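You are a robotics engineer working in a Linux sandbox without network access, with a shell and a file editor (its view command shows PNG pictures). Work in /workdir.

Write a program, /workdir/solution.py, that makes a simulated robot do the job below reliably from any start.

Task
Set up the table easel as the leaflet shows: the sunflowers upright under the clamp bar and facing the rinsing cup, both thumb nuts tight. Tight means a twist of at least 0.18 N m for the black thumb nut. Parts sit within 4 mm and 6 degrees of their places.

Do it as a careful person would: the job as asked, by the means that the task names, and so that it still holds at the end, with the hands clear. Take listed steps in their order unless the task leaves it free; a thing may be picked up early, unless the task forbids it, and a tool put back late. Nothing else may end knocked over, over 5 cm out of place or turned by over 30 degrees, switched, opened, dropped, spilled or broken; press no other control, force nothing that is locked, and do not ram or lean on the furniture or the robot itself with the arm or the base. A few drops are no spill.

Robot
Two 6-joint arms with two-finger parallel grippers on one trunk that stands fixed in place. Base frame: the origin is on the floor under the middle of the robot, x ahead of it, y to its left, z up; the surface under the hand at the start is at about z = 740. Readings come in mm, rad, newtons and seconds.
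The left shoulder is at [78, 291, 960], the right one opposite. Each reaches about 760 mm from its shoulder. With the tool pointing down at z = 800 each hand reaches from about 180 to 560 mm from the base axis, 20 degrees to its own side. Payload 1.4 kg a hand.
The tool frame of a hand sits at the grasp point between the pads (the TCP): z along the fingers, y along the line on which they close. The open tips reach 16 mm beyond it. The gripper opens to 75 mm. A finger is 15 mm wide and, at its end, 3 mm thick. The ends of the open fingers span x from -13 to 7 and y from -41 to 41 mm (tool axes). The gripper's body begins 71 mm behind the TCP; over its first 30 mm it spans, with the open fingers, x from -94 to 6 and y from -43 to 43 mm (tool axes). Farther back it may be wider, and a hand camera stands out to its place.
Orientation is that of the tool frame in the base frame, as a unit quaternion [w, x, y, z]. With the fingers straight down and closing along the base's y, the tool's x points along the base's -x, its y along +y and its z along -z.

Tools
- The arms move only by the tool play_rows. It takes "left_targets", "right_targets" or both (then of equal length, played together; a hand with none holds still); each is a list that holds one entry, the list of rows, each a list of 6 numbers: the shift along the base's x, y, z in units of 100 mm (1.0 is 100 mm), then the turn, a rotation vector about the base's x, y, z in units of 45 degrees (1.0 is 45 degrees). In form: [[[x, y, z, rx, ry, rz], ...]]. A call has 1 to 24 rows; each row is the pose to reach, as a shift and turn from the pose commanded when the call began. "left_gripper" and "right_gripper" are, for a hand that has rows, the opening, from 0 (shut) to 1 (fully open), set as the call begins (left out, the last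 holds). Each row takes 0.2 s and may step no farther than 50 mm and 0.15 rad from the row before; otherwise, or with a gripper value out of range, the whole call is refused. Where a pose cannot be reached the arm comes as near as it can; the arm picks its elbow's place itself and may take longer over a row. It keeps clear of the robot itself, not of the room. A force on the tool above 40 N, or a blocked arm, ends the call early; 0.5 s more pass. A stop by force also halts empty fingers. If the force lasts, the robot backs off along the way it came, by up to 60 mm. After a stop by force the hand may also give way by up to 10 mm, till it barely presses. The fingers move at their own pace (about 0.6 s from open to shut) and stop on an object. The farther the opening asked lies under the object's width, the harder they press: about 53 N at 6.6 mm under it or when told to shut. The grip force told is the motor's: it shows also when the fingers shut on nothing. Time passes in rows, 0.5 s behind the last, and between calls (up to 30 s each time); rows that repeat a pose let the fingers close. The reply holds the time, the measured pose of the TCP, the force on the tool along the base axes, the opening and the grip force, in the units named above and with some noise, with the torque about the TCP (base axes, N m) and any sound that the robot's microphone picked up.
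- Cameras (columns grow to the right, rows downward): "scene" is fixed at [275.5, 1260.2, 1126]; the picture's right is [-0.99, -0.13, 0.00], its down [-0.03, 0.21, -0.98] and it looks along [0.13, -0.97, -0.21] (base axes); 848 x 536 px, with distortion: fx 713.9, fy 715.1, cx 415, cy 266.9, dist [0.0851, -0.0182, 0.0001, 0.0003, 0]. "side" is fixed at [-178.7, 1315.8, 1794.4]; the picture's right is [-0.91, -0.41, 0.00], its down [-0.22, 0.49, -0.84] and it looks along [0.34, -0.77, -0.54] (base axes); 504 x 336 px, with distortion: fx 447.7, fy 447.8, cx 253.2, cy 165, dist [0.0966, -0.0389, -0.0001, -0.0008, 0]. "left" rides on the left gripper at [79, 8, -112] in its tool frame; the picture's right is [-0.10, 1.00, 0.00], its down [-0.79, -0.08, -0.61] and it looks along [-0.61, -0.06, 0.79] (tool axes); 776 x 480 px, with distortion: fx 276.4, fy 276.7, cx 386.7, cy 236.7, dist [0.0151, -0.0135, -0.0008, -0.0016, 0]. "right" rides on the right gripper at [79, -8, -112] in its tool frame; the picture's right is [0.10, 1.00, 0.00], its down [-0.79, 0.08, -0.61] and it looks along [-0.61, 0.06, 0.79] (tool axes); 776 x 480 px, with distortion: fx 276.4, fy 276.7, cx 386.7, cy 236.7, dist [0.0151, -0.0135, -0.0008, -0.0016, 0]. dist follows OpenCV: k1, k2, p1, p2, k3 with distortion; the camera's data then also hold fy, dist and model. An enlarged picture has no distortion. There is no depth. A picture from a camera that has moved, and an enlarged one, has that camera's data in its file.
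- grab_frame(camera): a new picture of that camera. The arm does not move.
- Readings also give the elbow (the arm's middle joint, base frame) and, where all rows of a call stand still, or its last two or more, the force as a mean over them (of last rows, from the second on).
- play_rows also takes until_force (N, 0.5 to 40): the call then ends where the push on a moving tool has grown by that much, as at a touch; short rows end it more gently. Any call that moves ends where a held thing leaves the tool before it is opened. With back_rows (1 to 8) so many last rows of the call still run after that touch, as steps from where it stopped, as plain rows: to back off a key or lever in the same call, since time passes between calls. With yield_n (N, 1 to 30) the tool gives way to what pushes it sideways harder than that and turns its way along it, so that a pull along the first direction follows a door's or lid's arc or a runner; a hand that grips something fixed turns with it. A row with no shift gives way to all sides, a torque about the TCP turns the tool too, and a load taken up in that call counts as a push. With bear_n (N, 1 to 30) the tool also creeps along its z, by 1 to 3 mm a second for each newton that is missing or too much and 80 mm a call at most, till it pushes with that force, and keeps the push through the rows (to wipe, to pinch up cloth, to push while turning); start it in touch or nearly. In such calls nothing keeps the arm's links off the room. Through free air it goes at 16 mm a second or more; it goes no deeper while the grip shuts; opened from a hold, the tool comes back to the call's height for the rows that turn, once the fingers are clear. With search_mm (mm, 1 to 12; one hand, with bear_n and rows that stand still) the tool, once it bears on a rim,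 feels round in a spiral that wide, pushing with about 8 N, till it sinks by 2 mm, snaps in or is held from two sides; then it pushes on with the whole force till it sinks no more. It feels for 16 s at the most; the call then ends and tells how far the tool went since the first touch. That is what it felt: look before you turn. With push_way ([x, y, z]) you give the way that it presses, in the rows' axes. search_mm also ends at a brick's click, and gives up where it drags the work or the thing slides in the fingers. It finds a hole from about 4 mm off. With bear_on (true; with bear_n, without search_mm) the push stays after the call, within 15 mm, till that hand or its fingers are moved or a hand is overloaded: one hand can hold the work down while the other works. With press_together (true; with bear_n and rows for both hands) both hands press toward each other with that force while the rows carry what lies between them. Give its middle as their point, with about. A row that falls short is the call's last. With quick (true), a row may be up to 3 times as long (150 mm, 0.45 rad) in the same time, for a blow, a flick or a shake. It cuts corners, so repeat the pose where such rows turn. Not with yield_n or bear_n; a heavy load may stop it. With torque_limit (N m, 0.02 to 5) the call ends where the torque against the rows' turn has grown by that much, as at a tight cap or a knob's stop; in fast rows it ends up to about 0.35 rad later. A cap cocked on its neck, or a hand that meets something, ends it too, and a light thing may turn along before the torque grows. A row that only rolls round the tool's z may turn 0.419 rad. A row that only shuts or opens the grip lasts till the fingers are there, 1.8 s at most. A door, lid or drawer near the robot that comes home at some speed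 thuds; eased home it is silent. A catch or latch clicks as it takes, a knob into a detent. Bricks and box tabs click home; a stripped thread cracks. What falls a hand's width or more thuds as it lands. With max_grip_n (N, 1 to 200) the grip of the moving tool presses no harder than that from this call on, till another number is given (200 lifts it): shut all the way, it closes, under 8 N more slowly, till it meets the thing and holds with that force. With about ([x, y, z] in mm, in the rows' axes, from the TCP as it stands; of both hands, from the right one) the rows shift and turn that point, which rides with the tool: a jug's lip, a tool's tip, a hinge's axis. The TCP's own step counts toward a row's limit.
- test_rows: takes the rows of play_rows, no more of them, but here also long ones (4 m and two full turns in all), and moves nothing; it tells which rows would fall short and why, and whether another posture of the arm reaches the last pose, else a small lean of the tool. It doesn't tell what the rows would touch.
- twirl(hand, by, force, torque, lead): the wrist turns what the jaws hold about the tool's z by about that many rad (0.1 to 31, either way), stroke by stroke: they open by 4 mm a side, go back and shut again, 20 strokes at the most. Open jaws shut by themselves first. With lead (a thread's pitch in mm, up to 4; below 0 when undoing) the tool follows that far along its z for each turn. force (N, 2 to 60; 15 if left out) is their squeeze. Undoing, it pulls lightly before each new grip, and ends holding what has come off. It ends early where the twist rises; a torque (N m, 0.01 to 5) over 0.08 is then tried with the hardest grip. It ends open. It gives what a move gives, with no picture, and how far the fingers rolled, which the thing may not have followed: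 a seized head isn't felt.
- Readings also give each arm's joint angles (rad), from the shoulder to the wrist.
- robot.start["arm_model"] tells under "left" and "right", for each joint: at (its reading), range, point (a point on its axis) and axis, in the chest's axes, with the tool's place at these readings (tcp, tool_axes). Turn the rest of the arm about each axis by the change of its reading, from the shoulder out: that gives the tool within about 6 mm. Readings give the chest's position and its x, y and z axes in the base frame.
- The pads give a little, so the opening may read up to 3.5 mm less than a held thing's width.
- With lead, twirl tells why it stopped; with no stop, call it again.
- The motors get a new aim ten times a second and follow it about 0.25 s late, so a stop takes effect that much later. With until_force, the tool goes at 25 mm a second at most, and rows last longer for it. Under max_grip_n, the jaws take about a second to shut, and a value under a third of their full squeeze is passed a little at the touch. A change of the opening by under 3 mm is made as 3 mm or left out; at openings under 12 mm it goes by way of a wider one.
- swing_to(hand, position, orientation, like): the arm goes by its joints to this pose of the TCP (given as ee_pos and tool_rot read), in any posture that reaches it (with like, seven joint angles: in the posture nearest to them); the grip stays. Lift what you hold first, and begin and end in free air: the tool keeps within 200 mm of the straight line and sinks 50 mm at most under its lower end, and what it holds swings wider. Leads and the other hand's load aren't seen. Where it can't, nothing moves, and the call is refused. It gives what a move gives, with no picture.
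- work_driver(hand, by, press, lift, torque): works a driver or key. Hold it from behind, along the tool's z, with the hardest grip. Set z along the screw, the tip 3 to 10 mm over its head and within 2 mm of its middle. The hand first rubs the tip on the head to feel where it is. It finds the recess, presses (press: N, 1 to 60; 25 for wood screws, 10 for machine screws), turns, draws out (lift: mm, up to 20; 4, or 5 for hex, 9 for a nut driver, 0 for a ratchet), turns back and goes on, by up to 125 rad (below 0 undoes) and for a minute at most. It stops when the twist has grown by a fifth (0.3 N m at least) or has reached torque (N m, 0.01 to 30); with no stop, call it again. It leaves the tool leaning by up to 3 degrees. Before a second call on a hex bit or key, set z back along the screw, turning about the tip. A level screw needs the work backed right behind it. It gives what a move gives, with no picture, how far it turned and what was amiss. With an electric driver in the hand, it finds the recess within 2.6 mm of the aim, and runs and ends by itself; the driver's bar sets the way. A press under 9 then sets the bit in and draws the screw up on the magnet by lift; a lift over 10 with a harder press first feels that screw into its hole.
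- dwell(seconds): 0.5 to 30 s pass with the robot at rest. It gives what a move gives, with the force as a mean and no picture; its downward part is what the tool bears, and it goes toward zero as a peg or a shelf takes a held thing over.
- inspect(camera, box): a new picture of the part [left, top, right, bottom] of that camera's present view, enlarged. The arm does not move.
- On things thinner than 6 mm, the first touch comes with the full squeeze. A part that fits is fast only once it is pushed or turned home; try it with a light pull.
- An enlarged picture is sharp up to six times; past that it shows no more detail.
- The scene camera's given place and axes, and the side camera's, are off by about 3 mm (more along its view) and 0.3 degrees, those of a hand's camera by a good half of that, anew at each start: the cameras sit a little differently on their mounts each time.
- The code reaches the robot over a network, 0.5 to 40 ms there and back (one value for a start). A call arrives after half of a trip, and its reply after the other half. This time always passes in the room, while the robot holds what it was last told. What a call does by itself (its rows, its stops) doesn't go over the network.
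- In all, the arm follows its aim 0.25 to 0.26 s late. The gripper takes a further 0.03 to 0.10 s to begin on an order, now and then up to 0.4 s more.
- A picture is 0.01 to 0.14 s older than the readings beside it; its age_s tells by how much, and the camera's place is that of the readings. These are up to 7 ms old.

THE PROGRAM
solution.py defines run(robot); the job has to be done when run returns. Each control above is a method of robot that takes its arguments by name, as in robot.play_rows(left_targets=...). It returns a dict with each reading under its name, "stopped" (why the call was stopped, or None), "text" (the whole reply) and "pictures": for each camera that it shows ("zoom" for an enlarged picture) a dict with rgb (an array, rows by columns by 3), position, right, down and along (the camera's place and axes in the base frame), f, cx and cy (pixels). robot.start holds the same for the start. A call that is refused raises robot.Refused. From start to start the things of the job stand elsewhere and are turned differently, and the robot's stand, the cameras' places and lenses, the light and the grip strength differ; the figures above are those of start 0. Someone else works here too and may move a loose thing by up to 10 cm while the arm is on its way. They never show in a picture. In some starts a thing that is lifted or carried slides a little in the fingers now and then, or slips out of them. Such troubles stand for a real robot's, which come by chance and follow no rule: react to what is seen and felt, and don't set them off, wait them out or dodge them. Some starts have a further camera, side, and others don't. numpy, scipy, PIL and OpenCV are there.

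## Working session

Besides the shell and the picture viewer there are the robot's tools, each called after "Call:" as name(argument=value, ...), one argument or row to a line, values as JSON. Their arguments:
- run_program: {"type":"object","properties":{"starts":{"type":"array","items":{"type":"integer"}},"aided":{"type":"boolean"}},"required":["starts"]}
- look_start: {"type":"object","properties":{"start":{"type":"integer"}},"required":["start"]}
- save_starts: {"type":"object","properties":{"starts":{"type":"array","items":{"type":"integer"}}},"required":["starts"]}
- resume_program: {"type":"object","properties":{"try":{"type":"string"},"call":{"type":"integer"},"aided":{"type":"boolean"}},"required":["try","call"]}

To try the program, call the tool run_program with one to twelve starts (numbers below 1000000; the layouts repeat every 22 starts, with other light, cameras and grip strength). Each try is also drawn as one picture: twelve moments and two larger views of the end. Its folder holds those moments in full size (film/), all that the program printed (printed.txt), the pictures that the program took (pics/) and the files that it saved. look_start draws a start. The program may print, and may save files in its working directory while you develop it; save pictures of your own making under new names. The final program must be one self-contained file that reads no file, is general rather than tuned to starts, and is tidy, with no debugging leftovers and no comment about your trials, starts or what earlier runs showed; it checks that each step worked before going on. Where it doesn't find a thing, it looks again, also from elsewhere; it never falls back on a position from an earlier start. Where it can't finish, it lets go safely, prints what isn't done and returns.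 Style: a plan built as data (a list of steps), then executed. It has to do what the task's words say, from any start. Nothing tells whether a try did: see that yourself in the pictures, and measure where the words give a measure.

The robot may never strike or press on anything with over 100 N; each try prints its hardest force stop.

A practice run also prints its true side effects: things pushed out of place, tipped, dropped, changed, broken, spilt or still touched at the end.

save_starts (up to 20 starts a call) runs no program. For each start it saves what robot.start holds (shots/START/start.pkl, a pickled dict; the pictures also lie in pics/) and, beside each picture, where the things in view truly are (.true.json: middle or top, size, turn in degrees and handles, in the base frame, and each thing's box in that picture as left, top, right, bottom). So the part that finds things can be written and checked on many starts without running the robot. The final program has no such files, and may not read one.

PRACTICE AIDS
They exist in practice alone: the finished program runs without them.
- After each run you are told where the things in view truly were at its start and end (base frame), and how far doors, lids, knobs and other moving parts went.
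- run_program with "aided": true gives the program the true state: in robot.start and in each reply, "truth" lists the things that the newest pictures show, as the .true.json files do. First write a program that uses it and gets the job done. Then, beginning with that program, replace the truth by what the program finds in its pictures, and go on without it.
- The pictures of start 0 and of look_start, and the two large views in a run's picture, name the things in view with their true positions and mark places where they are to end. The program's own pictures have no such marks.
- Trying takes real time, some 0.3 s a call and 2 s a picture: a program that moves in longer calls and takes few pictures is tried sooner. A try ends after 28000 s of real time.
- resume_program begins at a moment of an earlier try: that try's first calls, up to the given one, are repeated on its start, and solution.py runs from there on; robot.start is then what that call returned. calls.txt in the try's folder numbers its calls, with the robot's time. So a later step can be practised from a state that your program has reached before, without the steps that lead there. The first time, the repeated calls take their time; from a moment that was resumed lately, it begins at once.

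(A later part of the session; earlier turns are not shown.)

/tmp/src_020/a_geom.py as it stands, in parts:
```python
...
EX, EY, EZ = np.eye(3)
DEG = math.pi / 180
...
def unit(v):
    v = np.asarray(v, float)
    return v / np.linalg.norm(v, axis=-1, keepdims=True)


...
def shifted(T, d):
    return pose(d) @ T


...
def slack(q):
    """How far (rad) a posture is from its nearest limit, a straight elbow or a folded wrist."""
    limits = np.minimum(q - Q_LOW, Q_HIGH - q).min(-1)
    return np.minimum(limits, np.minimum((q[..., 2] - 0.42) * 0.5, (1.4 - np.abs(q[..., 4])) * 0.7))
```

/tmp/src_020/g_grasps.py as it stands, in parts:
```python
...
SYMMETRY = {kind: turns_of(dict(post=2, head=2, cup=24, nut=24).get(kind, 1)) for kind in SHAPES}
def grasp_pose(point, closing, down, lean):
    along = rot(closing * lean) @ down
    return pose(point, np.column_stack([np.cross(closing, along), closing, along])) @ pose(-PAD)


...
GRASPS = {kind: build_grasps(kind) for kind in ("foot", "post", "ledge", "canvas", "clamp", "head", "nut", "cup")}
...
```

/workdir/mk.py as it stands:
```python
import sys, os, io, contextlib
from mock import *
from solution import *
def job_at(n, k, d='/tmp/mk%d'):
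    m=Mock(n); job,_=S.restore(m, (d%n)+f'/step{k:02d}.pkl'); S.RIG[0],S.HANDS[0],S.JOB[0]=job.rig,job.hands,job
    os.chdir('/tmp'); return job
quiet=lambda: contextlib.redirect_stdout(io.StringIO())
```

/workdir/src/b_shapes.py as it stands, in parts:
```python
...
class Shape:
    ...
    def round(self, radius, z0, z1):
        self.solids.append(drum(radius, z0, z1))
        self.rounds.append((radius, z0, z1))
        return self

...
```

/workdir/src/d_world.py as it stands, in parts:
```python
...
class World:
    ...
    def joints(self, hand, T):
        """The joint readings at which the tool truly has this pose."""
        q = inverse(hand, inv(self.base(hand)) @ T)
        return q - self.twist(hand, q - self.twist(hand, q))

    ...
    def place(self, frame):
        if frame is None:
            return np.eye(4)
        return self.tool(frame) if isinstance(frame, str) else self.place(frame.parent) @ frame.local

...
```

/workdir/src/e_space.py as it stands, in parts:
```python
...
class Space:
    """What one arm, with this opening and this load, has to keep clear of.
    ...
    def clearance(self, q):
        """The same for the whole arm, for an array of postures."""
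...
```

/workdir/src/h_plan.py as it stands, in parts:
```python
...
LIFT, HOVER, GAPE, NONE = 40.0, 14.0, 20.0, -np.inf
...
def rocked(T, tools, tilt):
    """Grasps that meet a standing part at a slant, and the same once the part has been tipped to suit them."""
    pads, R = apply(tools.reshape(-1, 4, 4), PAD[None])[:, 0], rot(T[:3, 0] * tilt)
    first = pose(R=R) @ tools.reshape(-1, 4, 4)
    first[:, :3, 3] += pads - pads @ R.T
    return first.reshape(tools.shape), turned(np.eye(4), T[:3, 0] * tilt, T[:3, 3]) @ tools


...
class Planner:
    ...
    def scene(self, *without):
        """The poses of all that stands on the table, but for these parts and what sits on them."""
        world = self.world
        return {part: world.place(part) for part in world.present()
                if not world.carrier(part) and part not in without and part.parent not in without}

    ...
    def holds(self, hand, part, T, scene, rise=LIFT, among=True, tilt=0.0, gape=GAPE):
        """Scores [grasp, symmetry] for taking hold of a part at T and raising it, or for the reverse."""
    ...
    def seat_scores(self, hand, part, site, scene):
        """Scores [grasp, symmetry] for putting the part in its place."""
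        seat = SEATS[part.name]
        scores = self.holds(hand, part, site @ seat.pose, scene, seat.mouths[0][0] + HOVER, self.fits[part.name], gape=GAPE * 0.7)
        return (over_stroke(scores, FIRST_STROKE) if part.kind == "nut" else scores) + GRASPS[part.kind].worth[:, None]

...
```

View /workdir/v.png

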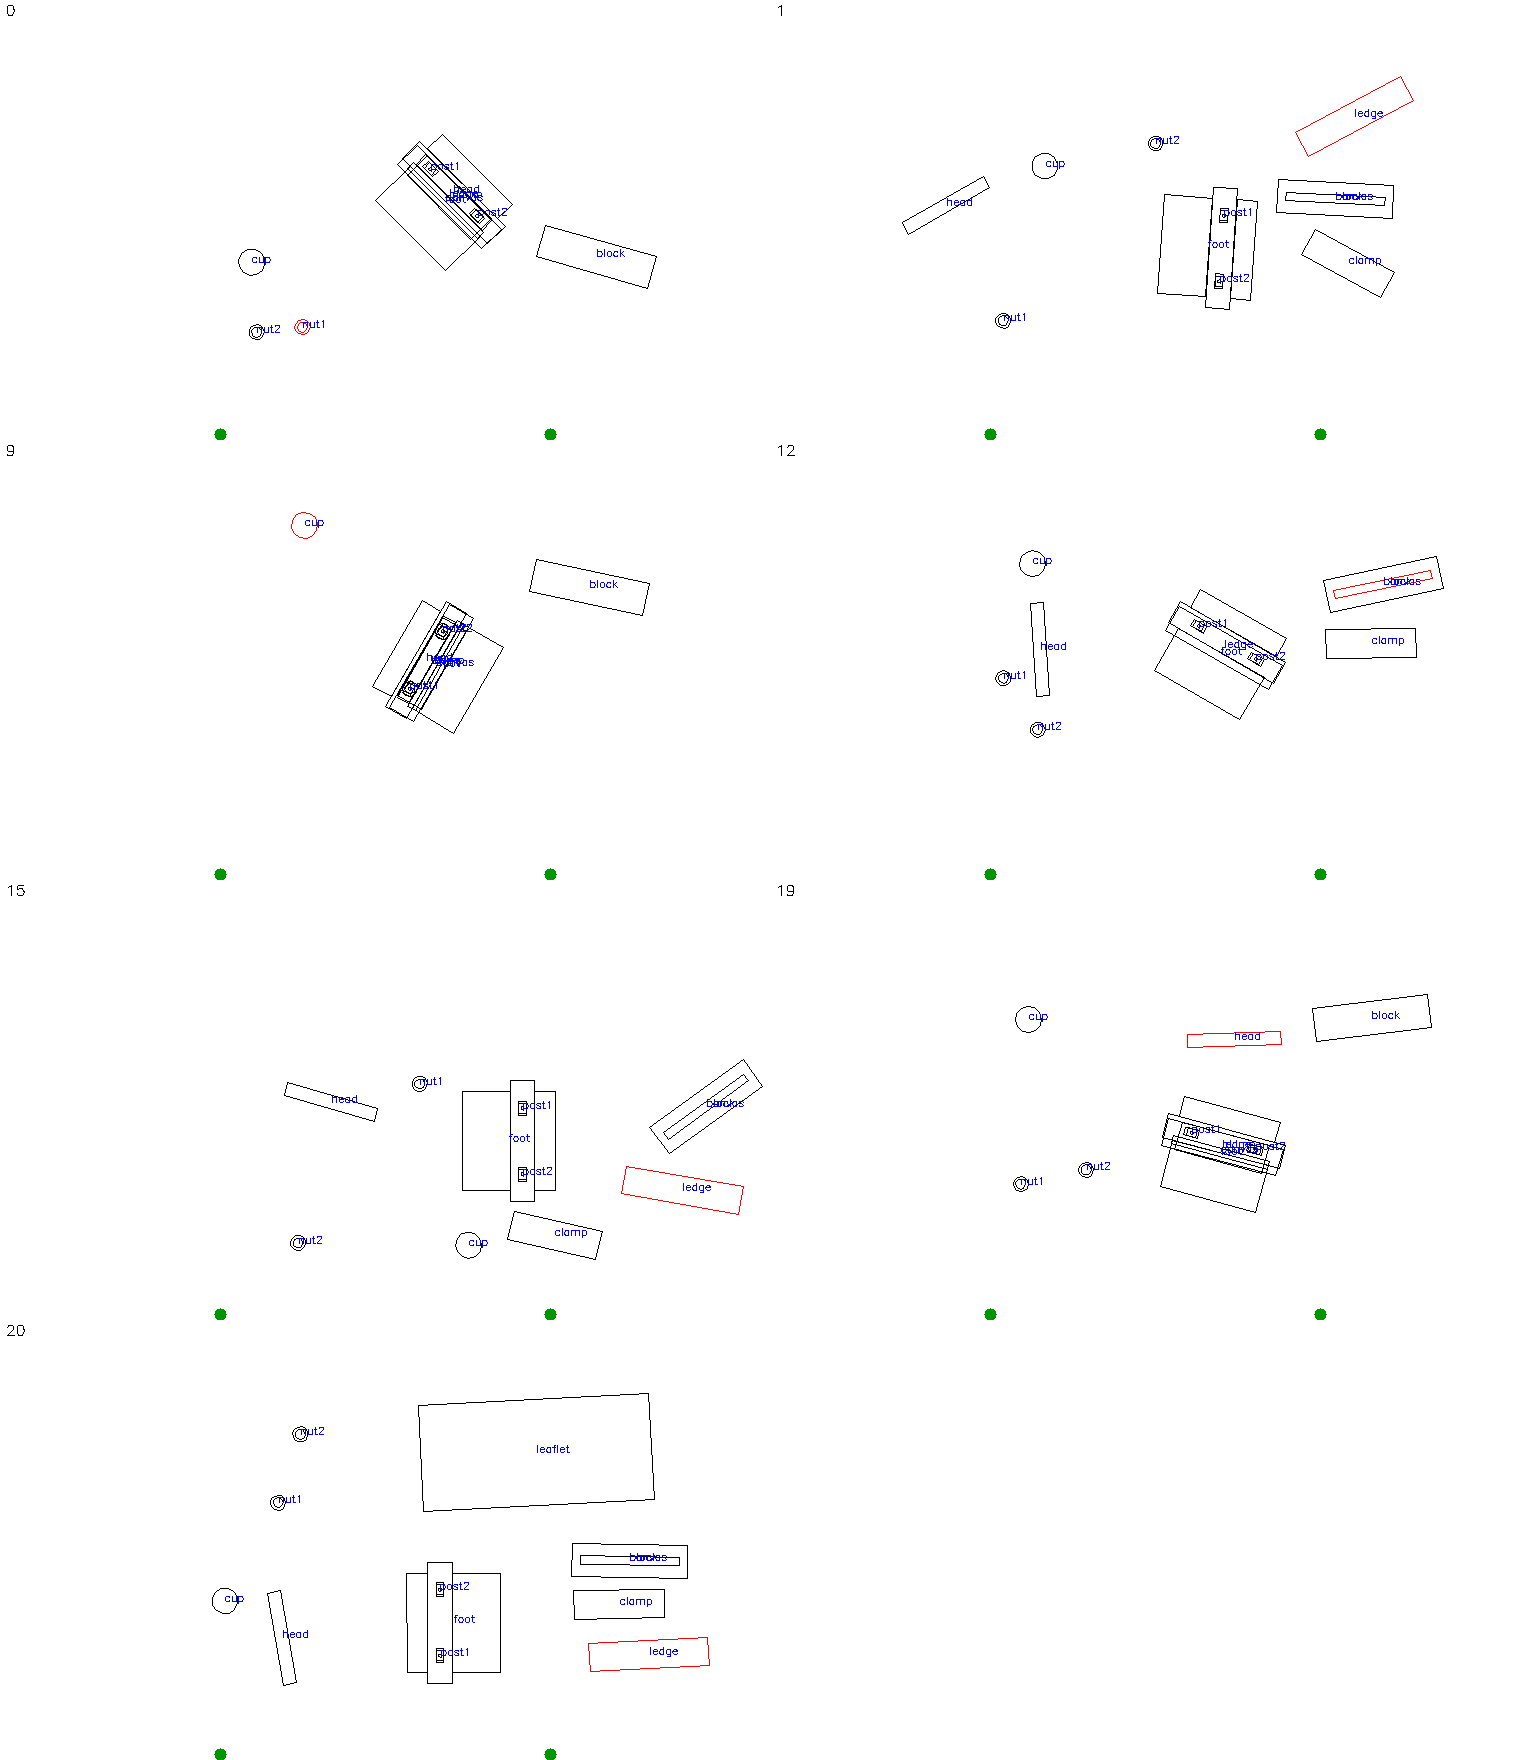

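```bash
cd /workdir && grep -h -m1 -A0 "scanned:" runs/020_start*/log.txt | grep -o "leaflet[^ ]*" | tr '\n' ' '; echo; cat > t22.py <<'EOF'
from mk import *
job=job_at(9,10); w=job.world; p=w.parts['cup']; T=w.place(p)
for z in (32,36,38):
  for L in (46,52,56,58,60,62,64,70):
    for back in (0,5):
        g=grasp_pose(np.array([0,0,z+8*(math.cos(L*DEG)+math.sin(L*DEG))]),EY,-EZ,L*DEG); g=shifted(g,-back*unit(g[:3,2]*(1,1,0)))
        tools=T@SYMMETRY['cup']@g; s=slack(w.joints('left',tools)); k=s.argmax()
        sp=Space(w,'left',68,scene={p:T},alone=True); q=w.joints('left',tools[k:k+1])
        if z!=38 or L>56: print(z,L,back,f'{s[k]:.2f}',sp.clearance(q),(q[0]/DEG).round(), end=' | ' if not back else '\n')
job=job_at(12,5); w=job.world; pl=job.planner; p=w.parts['canvas']; T=w.place(p); sc=pl.scene(p)
use=pl.seat_scores('right',p,w.place(job.foot),sc).max(1)
for tilt in (0,7,13,19,25,-7,-13,-19,-25):
    s=slack(w.joints('right',rocked(T,T@GRASPS['canvas'].poses,tilt*DEG)[0])); s2=slack(w.joints('right',rocked(T,T@GRASPS['canvas'].poses,tilt*DEG)[1]))
    h=pl.holds('right',p,T,sc,tilt=tilt*DEG).max(1); print(tilt,(s>0.025).sum(),(s2>0.025).sum(),(h>NONE).sum(),((h>NONE)&(use>NONE)).sum(),f'{s.max():.2f} {s2.max():.2f}')
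EOF
export OMP_NUM_THREADS=1 OPENBLAS_NUM_THREADS=1; timeout 300 python3 t22.py
```

```text
leaflet[792,-91,872]-101 leaflet[744,54,872]-85 leaflet[875,34,872]-87 leaflet[843,-19,872]-91 leaflet[847,-219,872]-81 leaflet[824,-183,872]-85 leaflet[807,-163,872]-90 leaflet[744,-136,872]-82 leaflet[808,-88,872]-92 leaflet[774,-100,872]-91 
32 46 0 -0.09 [24.73] [ -0.  91.  14.  82. -46.  80.] | 32 46 5 -0.09 [24.76] [  0.  91.  14.  83. -46.  79.]
32 52 0 -0.09 [17.23] [  1.  93.  14.  83. -51.  78.] | 32 52 5 -0.09 [17.3] [  1.  93.  14.  84. -51.  77.]
32 56 0 -0.09 [12.64] [  1.  94.  14.  84. -55.  76.] | 32 56 5 -0.09 [12.74] [  1.  94.  14.  85. -55.  75.]
32 58 0 -0.09 [10.49] [  1.  94.  14.  85. -57.  75.] | 32 58 5 -0.09 [10.62] [  2.  94.  14.  86. -57.  74.]
32 60 0 -0.09 [8.46] [  1.  95.  14.  86. -59.  74.] | 32 60 5 -0.09 [8.61] [  2.  95.  14.  87. -59.  73.]
32 62 0 -0.09 [6.55] [  1.  95.  14.  87. -61.  72.] | 32 62 5 -0.09 [6.72] [  2.  95.  14.  87. -61.  72.]
32 64 0 -0.09 [4.79] [  2.  96.  14.  88. -63.  71.] | 32 64 5 -0.09 [4.99] [  2.  96.  14.  88. -63.  70.]
32 70 0 -0.09 [0.53] [  2.  97.  14.  92. -68.  66.] | 32 70 5 -0.09 [0.84] [  2.  97.  14.  93. -68.  65.]
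36 46 0 -0.09 [27.71] [ -0.  91.  14.  83. -46.  80.] | 36 46 5 -0.09 [27.74] [  0.  91.  14.  83. -46.  79.]
36 52 0 -0.09 [20.18] [  1.  92.  14.  84. -51.  78.] | 36 52 5 -0.09 [20.24] [  1.  92.  14.  84. -51.  77.]
36 56 0 -0.09 [15.57] [  1.  93.  14.  85. -55.  76.] | 36 56 5 -0.09 [15.67] [  1.  93.  14.  85. -55.  75.]
36 58 0 -0.09 [13.41] [  1.  94.  14.  85. -57.  75.] | 36 58 5 -0.09 [13.53] [  2.  94.  14.  86. -57.  74.]
36 60 0 -0.09 [11.37] [  1.  94.  14.  86. -59.  74.] | 36 60 5 -0.09 [11.51] [  2.  94.  14.  87. -59.  73.]
36 62 0 -0.09 [9.45] [  1.  95.  14.  87. -61.  72.] | 36 62 5 -0.09 [9.61] [  2.  95.  14.  88. -61.  72.]
36 64 0 -0.09 [7.66] [  2.  95.  14.  88. -63.  71.] | 36 64 5 -0.09 [7.85] [  2.  95.  14.  89. -63.  70.]
36 70 0 -0.09 [3.35] [  2.  97.  14.  92. -68.  66.] | 36 70 5 -0.09 [3.65] [  2.  97.  14.  93. -68.  65.]
38 58 0 -0.09 [14.87] [  1.  94.  14.  86. -57.  75.] | 38 58 5 -0.09 [14.99] [  2.  94.  14.  86. -57.  74.]
38 60 0 -0.09 [12.82] [  1.  94.  14.  86. -59.  74.] | 38 60 5 -0.09 [12.96] [  2.  94.  14.  87. -59.  73.]
38 62 0 -0.09 [10.89] [  1.  95.  14.  87. -61.  72.] | 38 62 5 -0.09 [11.05] [  2.  95.  14.  88. -61.  72.]
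38 64 0 -0.09 [9.1] [  2.  95.  14.  88. -63.  71.] | 38 64 5 -0.09 [9.29] [  2.  95.  14.  89. -63.  70.]
38 70 0 -0.09 [4.76] [  2.  97.  14.  92. -68.  66.] | 38 70 5 -0.09 [-5.] [  2.  98.  14.  54. -69. 106.]
0 0 0 0 0 -0.02 -0.02
7 37 56 13 0 0.18 0.27
13 64 80 43 0 0.30 0.41
19 80 89 55 0 0.39 0.53
25 89 94 59 0 0.48 0.63
-7 0 0 0 0 -0.09 -0.09
-13 0 0 0 0 -0.09 -0.09
-19 0 0 0 0 -0.09 -0.09
-25 0 0 0 0 -0.09 -0.09
```

```bash
cd /workdir; ls; wc -l src/*.py exp/*.py; cat b.sh; cat build.py
```

```text
a.txt
an1.py
an2.py
an3.py
an4.py
an5.py
b.sh
b.txt
ba.pkl
ba.py
build.py
case.py
ed.py
exp
k0.py
lay.py
m_left.png
m_right.png
m_scene.png
mk.py
mm.py
mock.py
mon.sh
mon.txt
mont.py
off.py
ortho.py
pics
runs
shots
solution.py
src
start0
t1.py
t10.py
t11.py
t12.py
t13.py
t14.py
t15.py
t2.py
t20.py
t21.py
t22.py
t3.py
t4.py
t5.py
t6.py
t7.py
t8.py
t9.py
t_ekf.py
v.png
   154 src/a_geom.py
   205 src/b_shapes.py
   183 src/c_view.py
   278 src/d_world.py
   128 src/e_space.py
   147 src/f_rig.py
    77 src/g_grasps.py
   277 src/h_plan.py
   150 src/i_sight.py
   238 src/i_tfind.py
   367 src/j_hands.py
    99 src/k_nuts.py
   173 src/l_job.py
    24 exp/aid.py
    68 exp/calib1.py
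    70 exp/dev.py
    32 exp/dims.py
    68 exp/log.py
    18 exp/watchdog.py
    37 exp/x1.py
    16 exp/x2.py
    30 exp/x3.py
    18 exp/x4.py
    38 exp/x5.py
    20 exp/x6.py
    41 exp/y1.py
    51 exp/y2.py
  3007 total
#!/bin/bash
cd /workdir; python3 build.py ${1:-6000} src/*.py exp/aid.py exp/dev.py exp/log.py exp/y2.py
import sys, glob
def build(parts, limit, out='/workdir/solution.py'):
    txt=''
    for p in parts:
        txt+=open(p).read().rstrip('\n')+'\n\n\n'
    if limit: txt+=f'LIMIT_S = {limit}\n'+open('/workdir/exp/watchdog.py').read()
    open(out,'w').write(txt.rstrip('\n')+'\n')
    compile(txt,out,'exec')
if __name__=='__main__':
    build(sys.argv[2:], int(sys.argv[1]))
```

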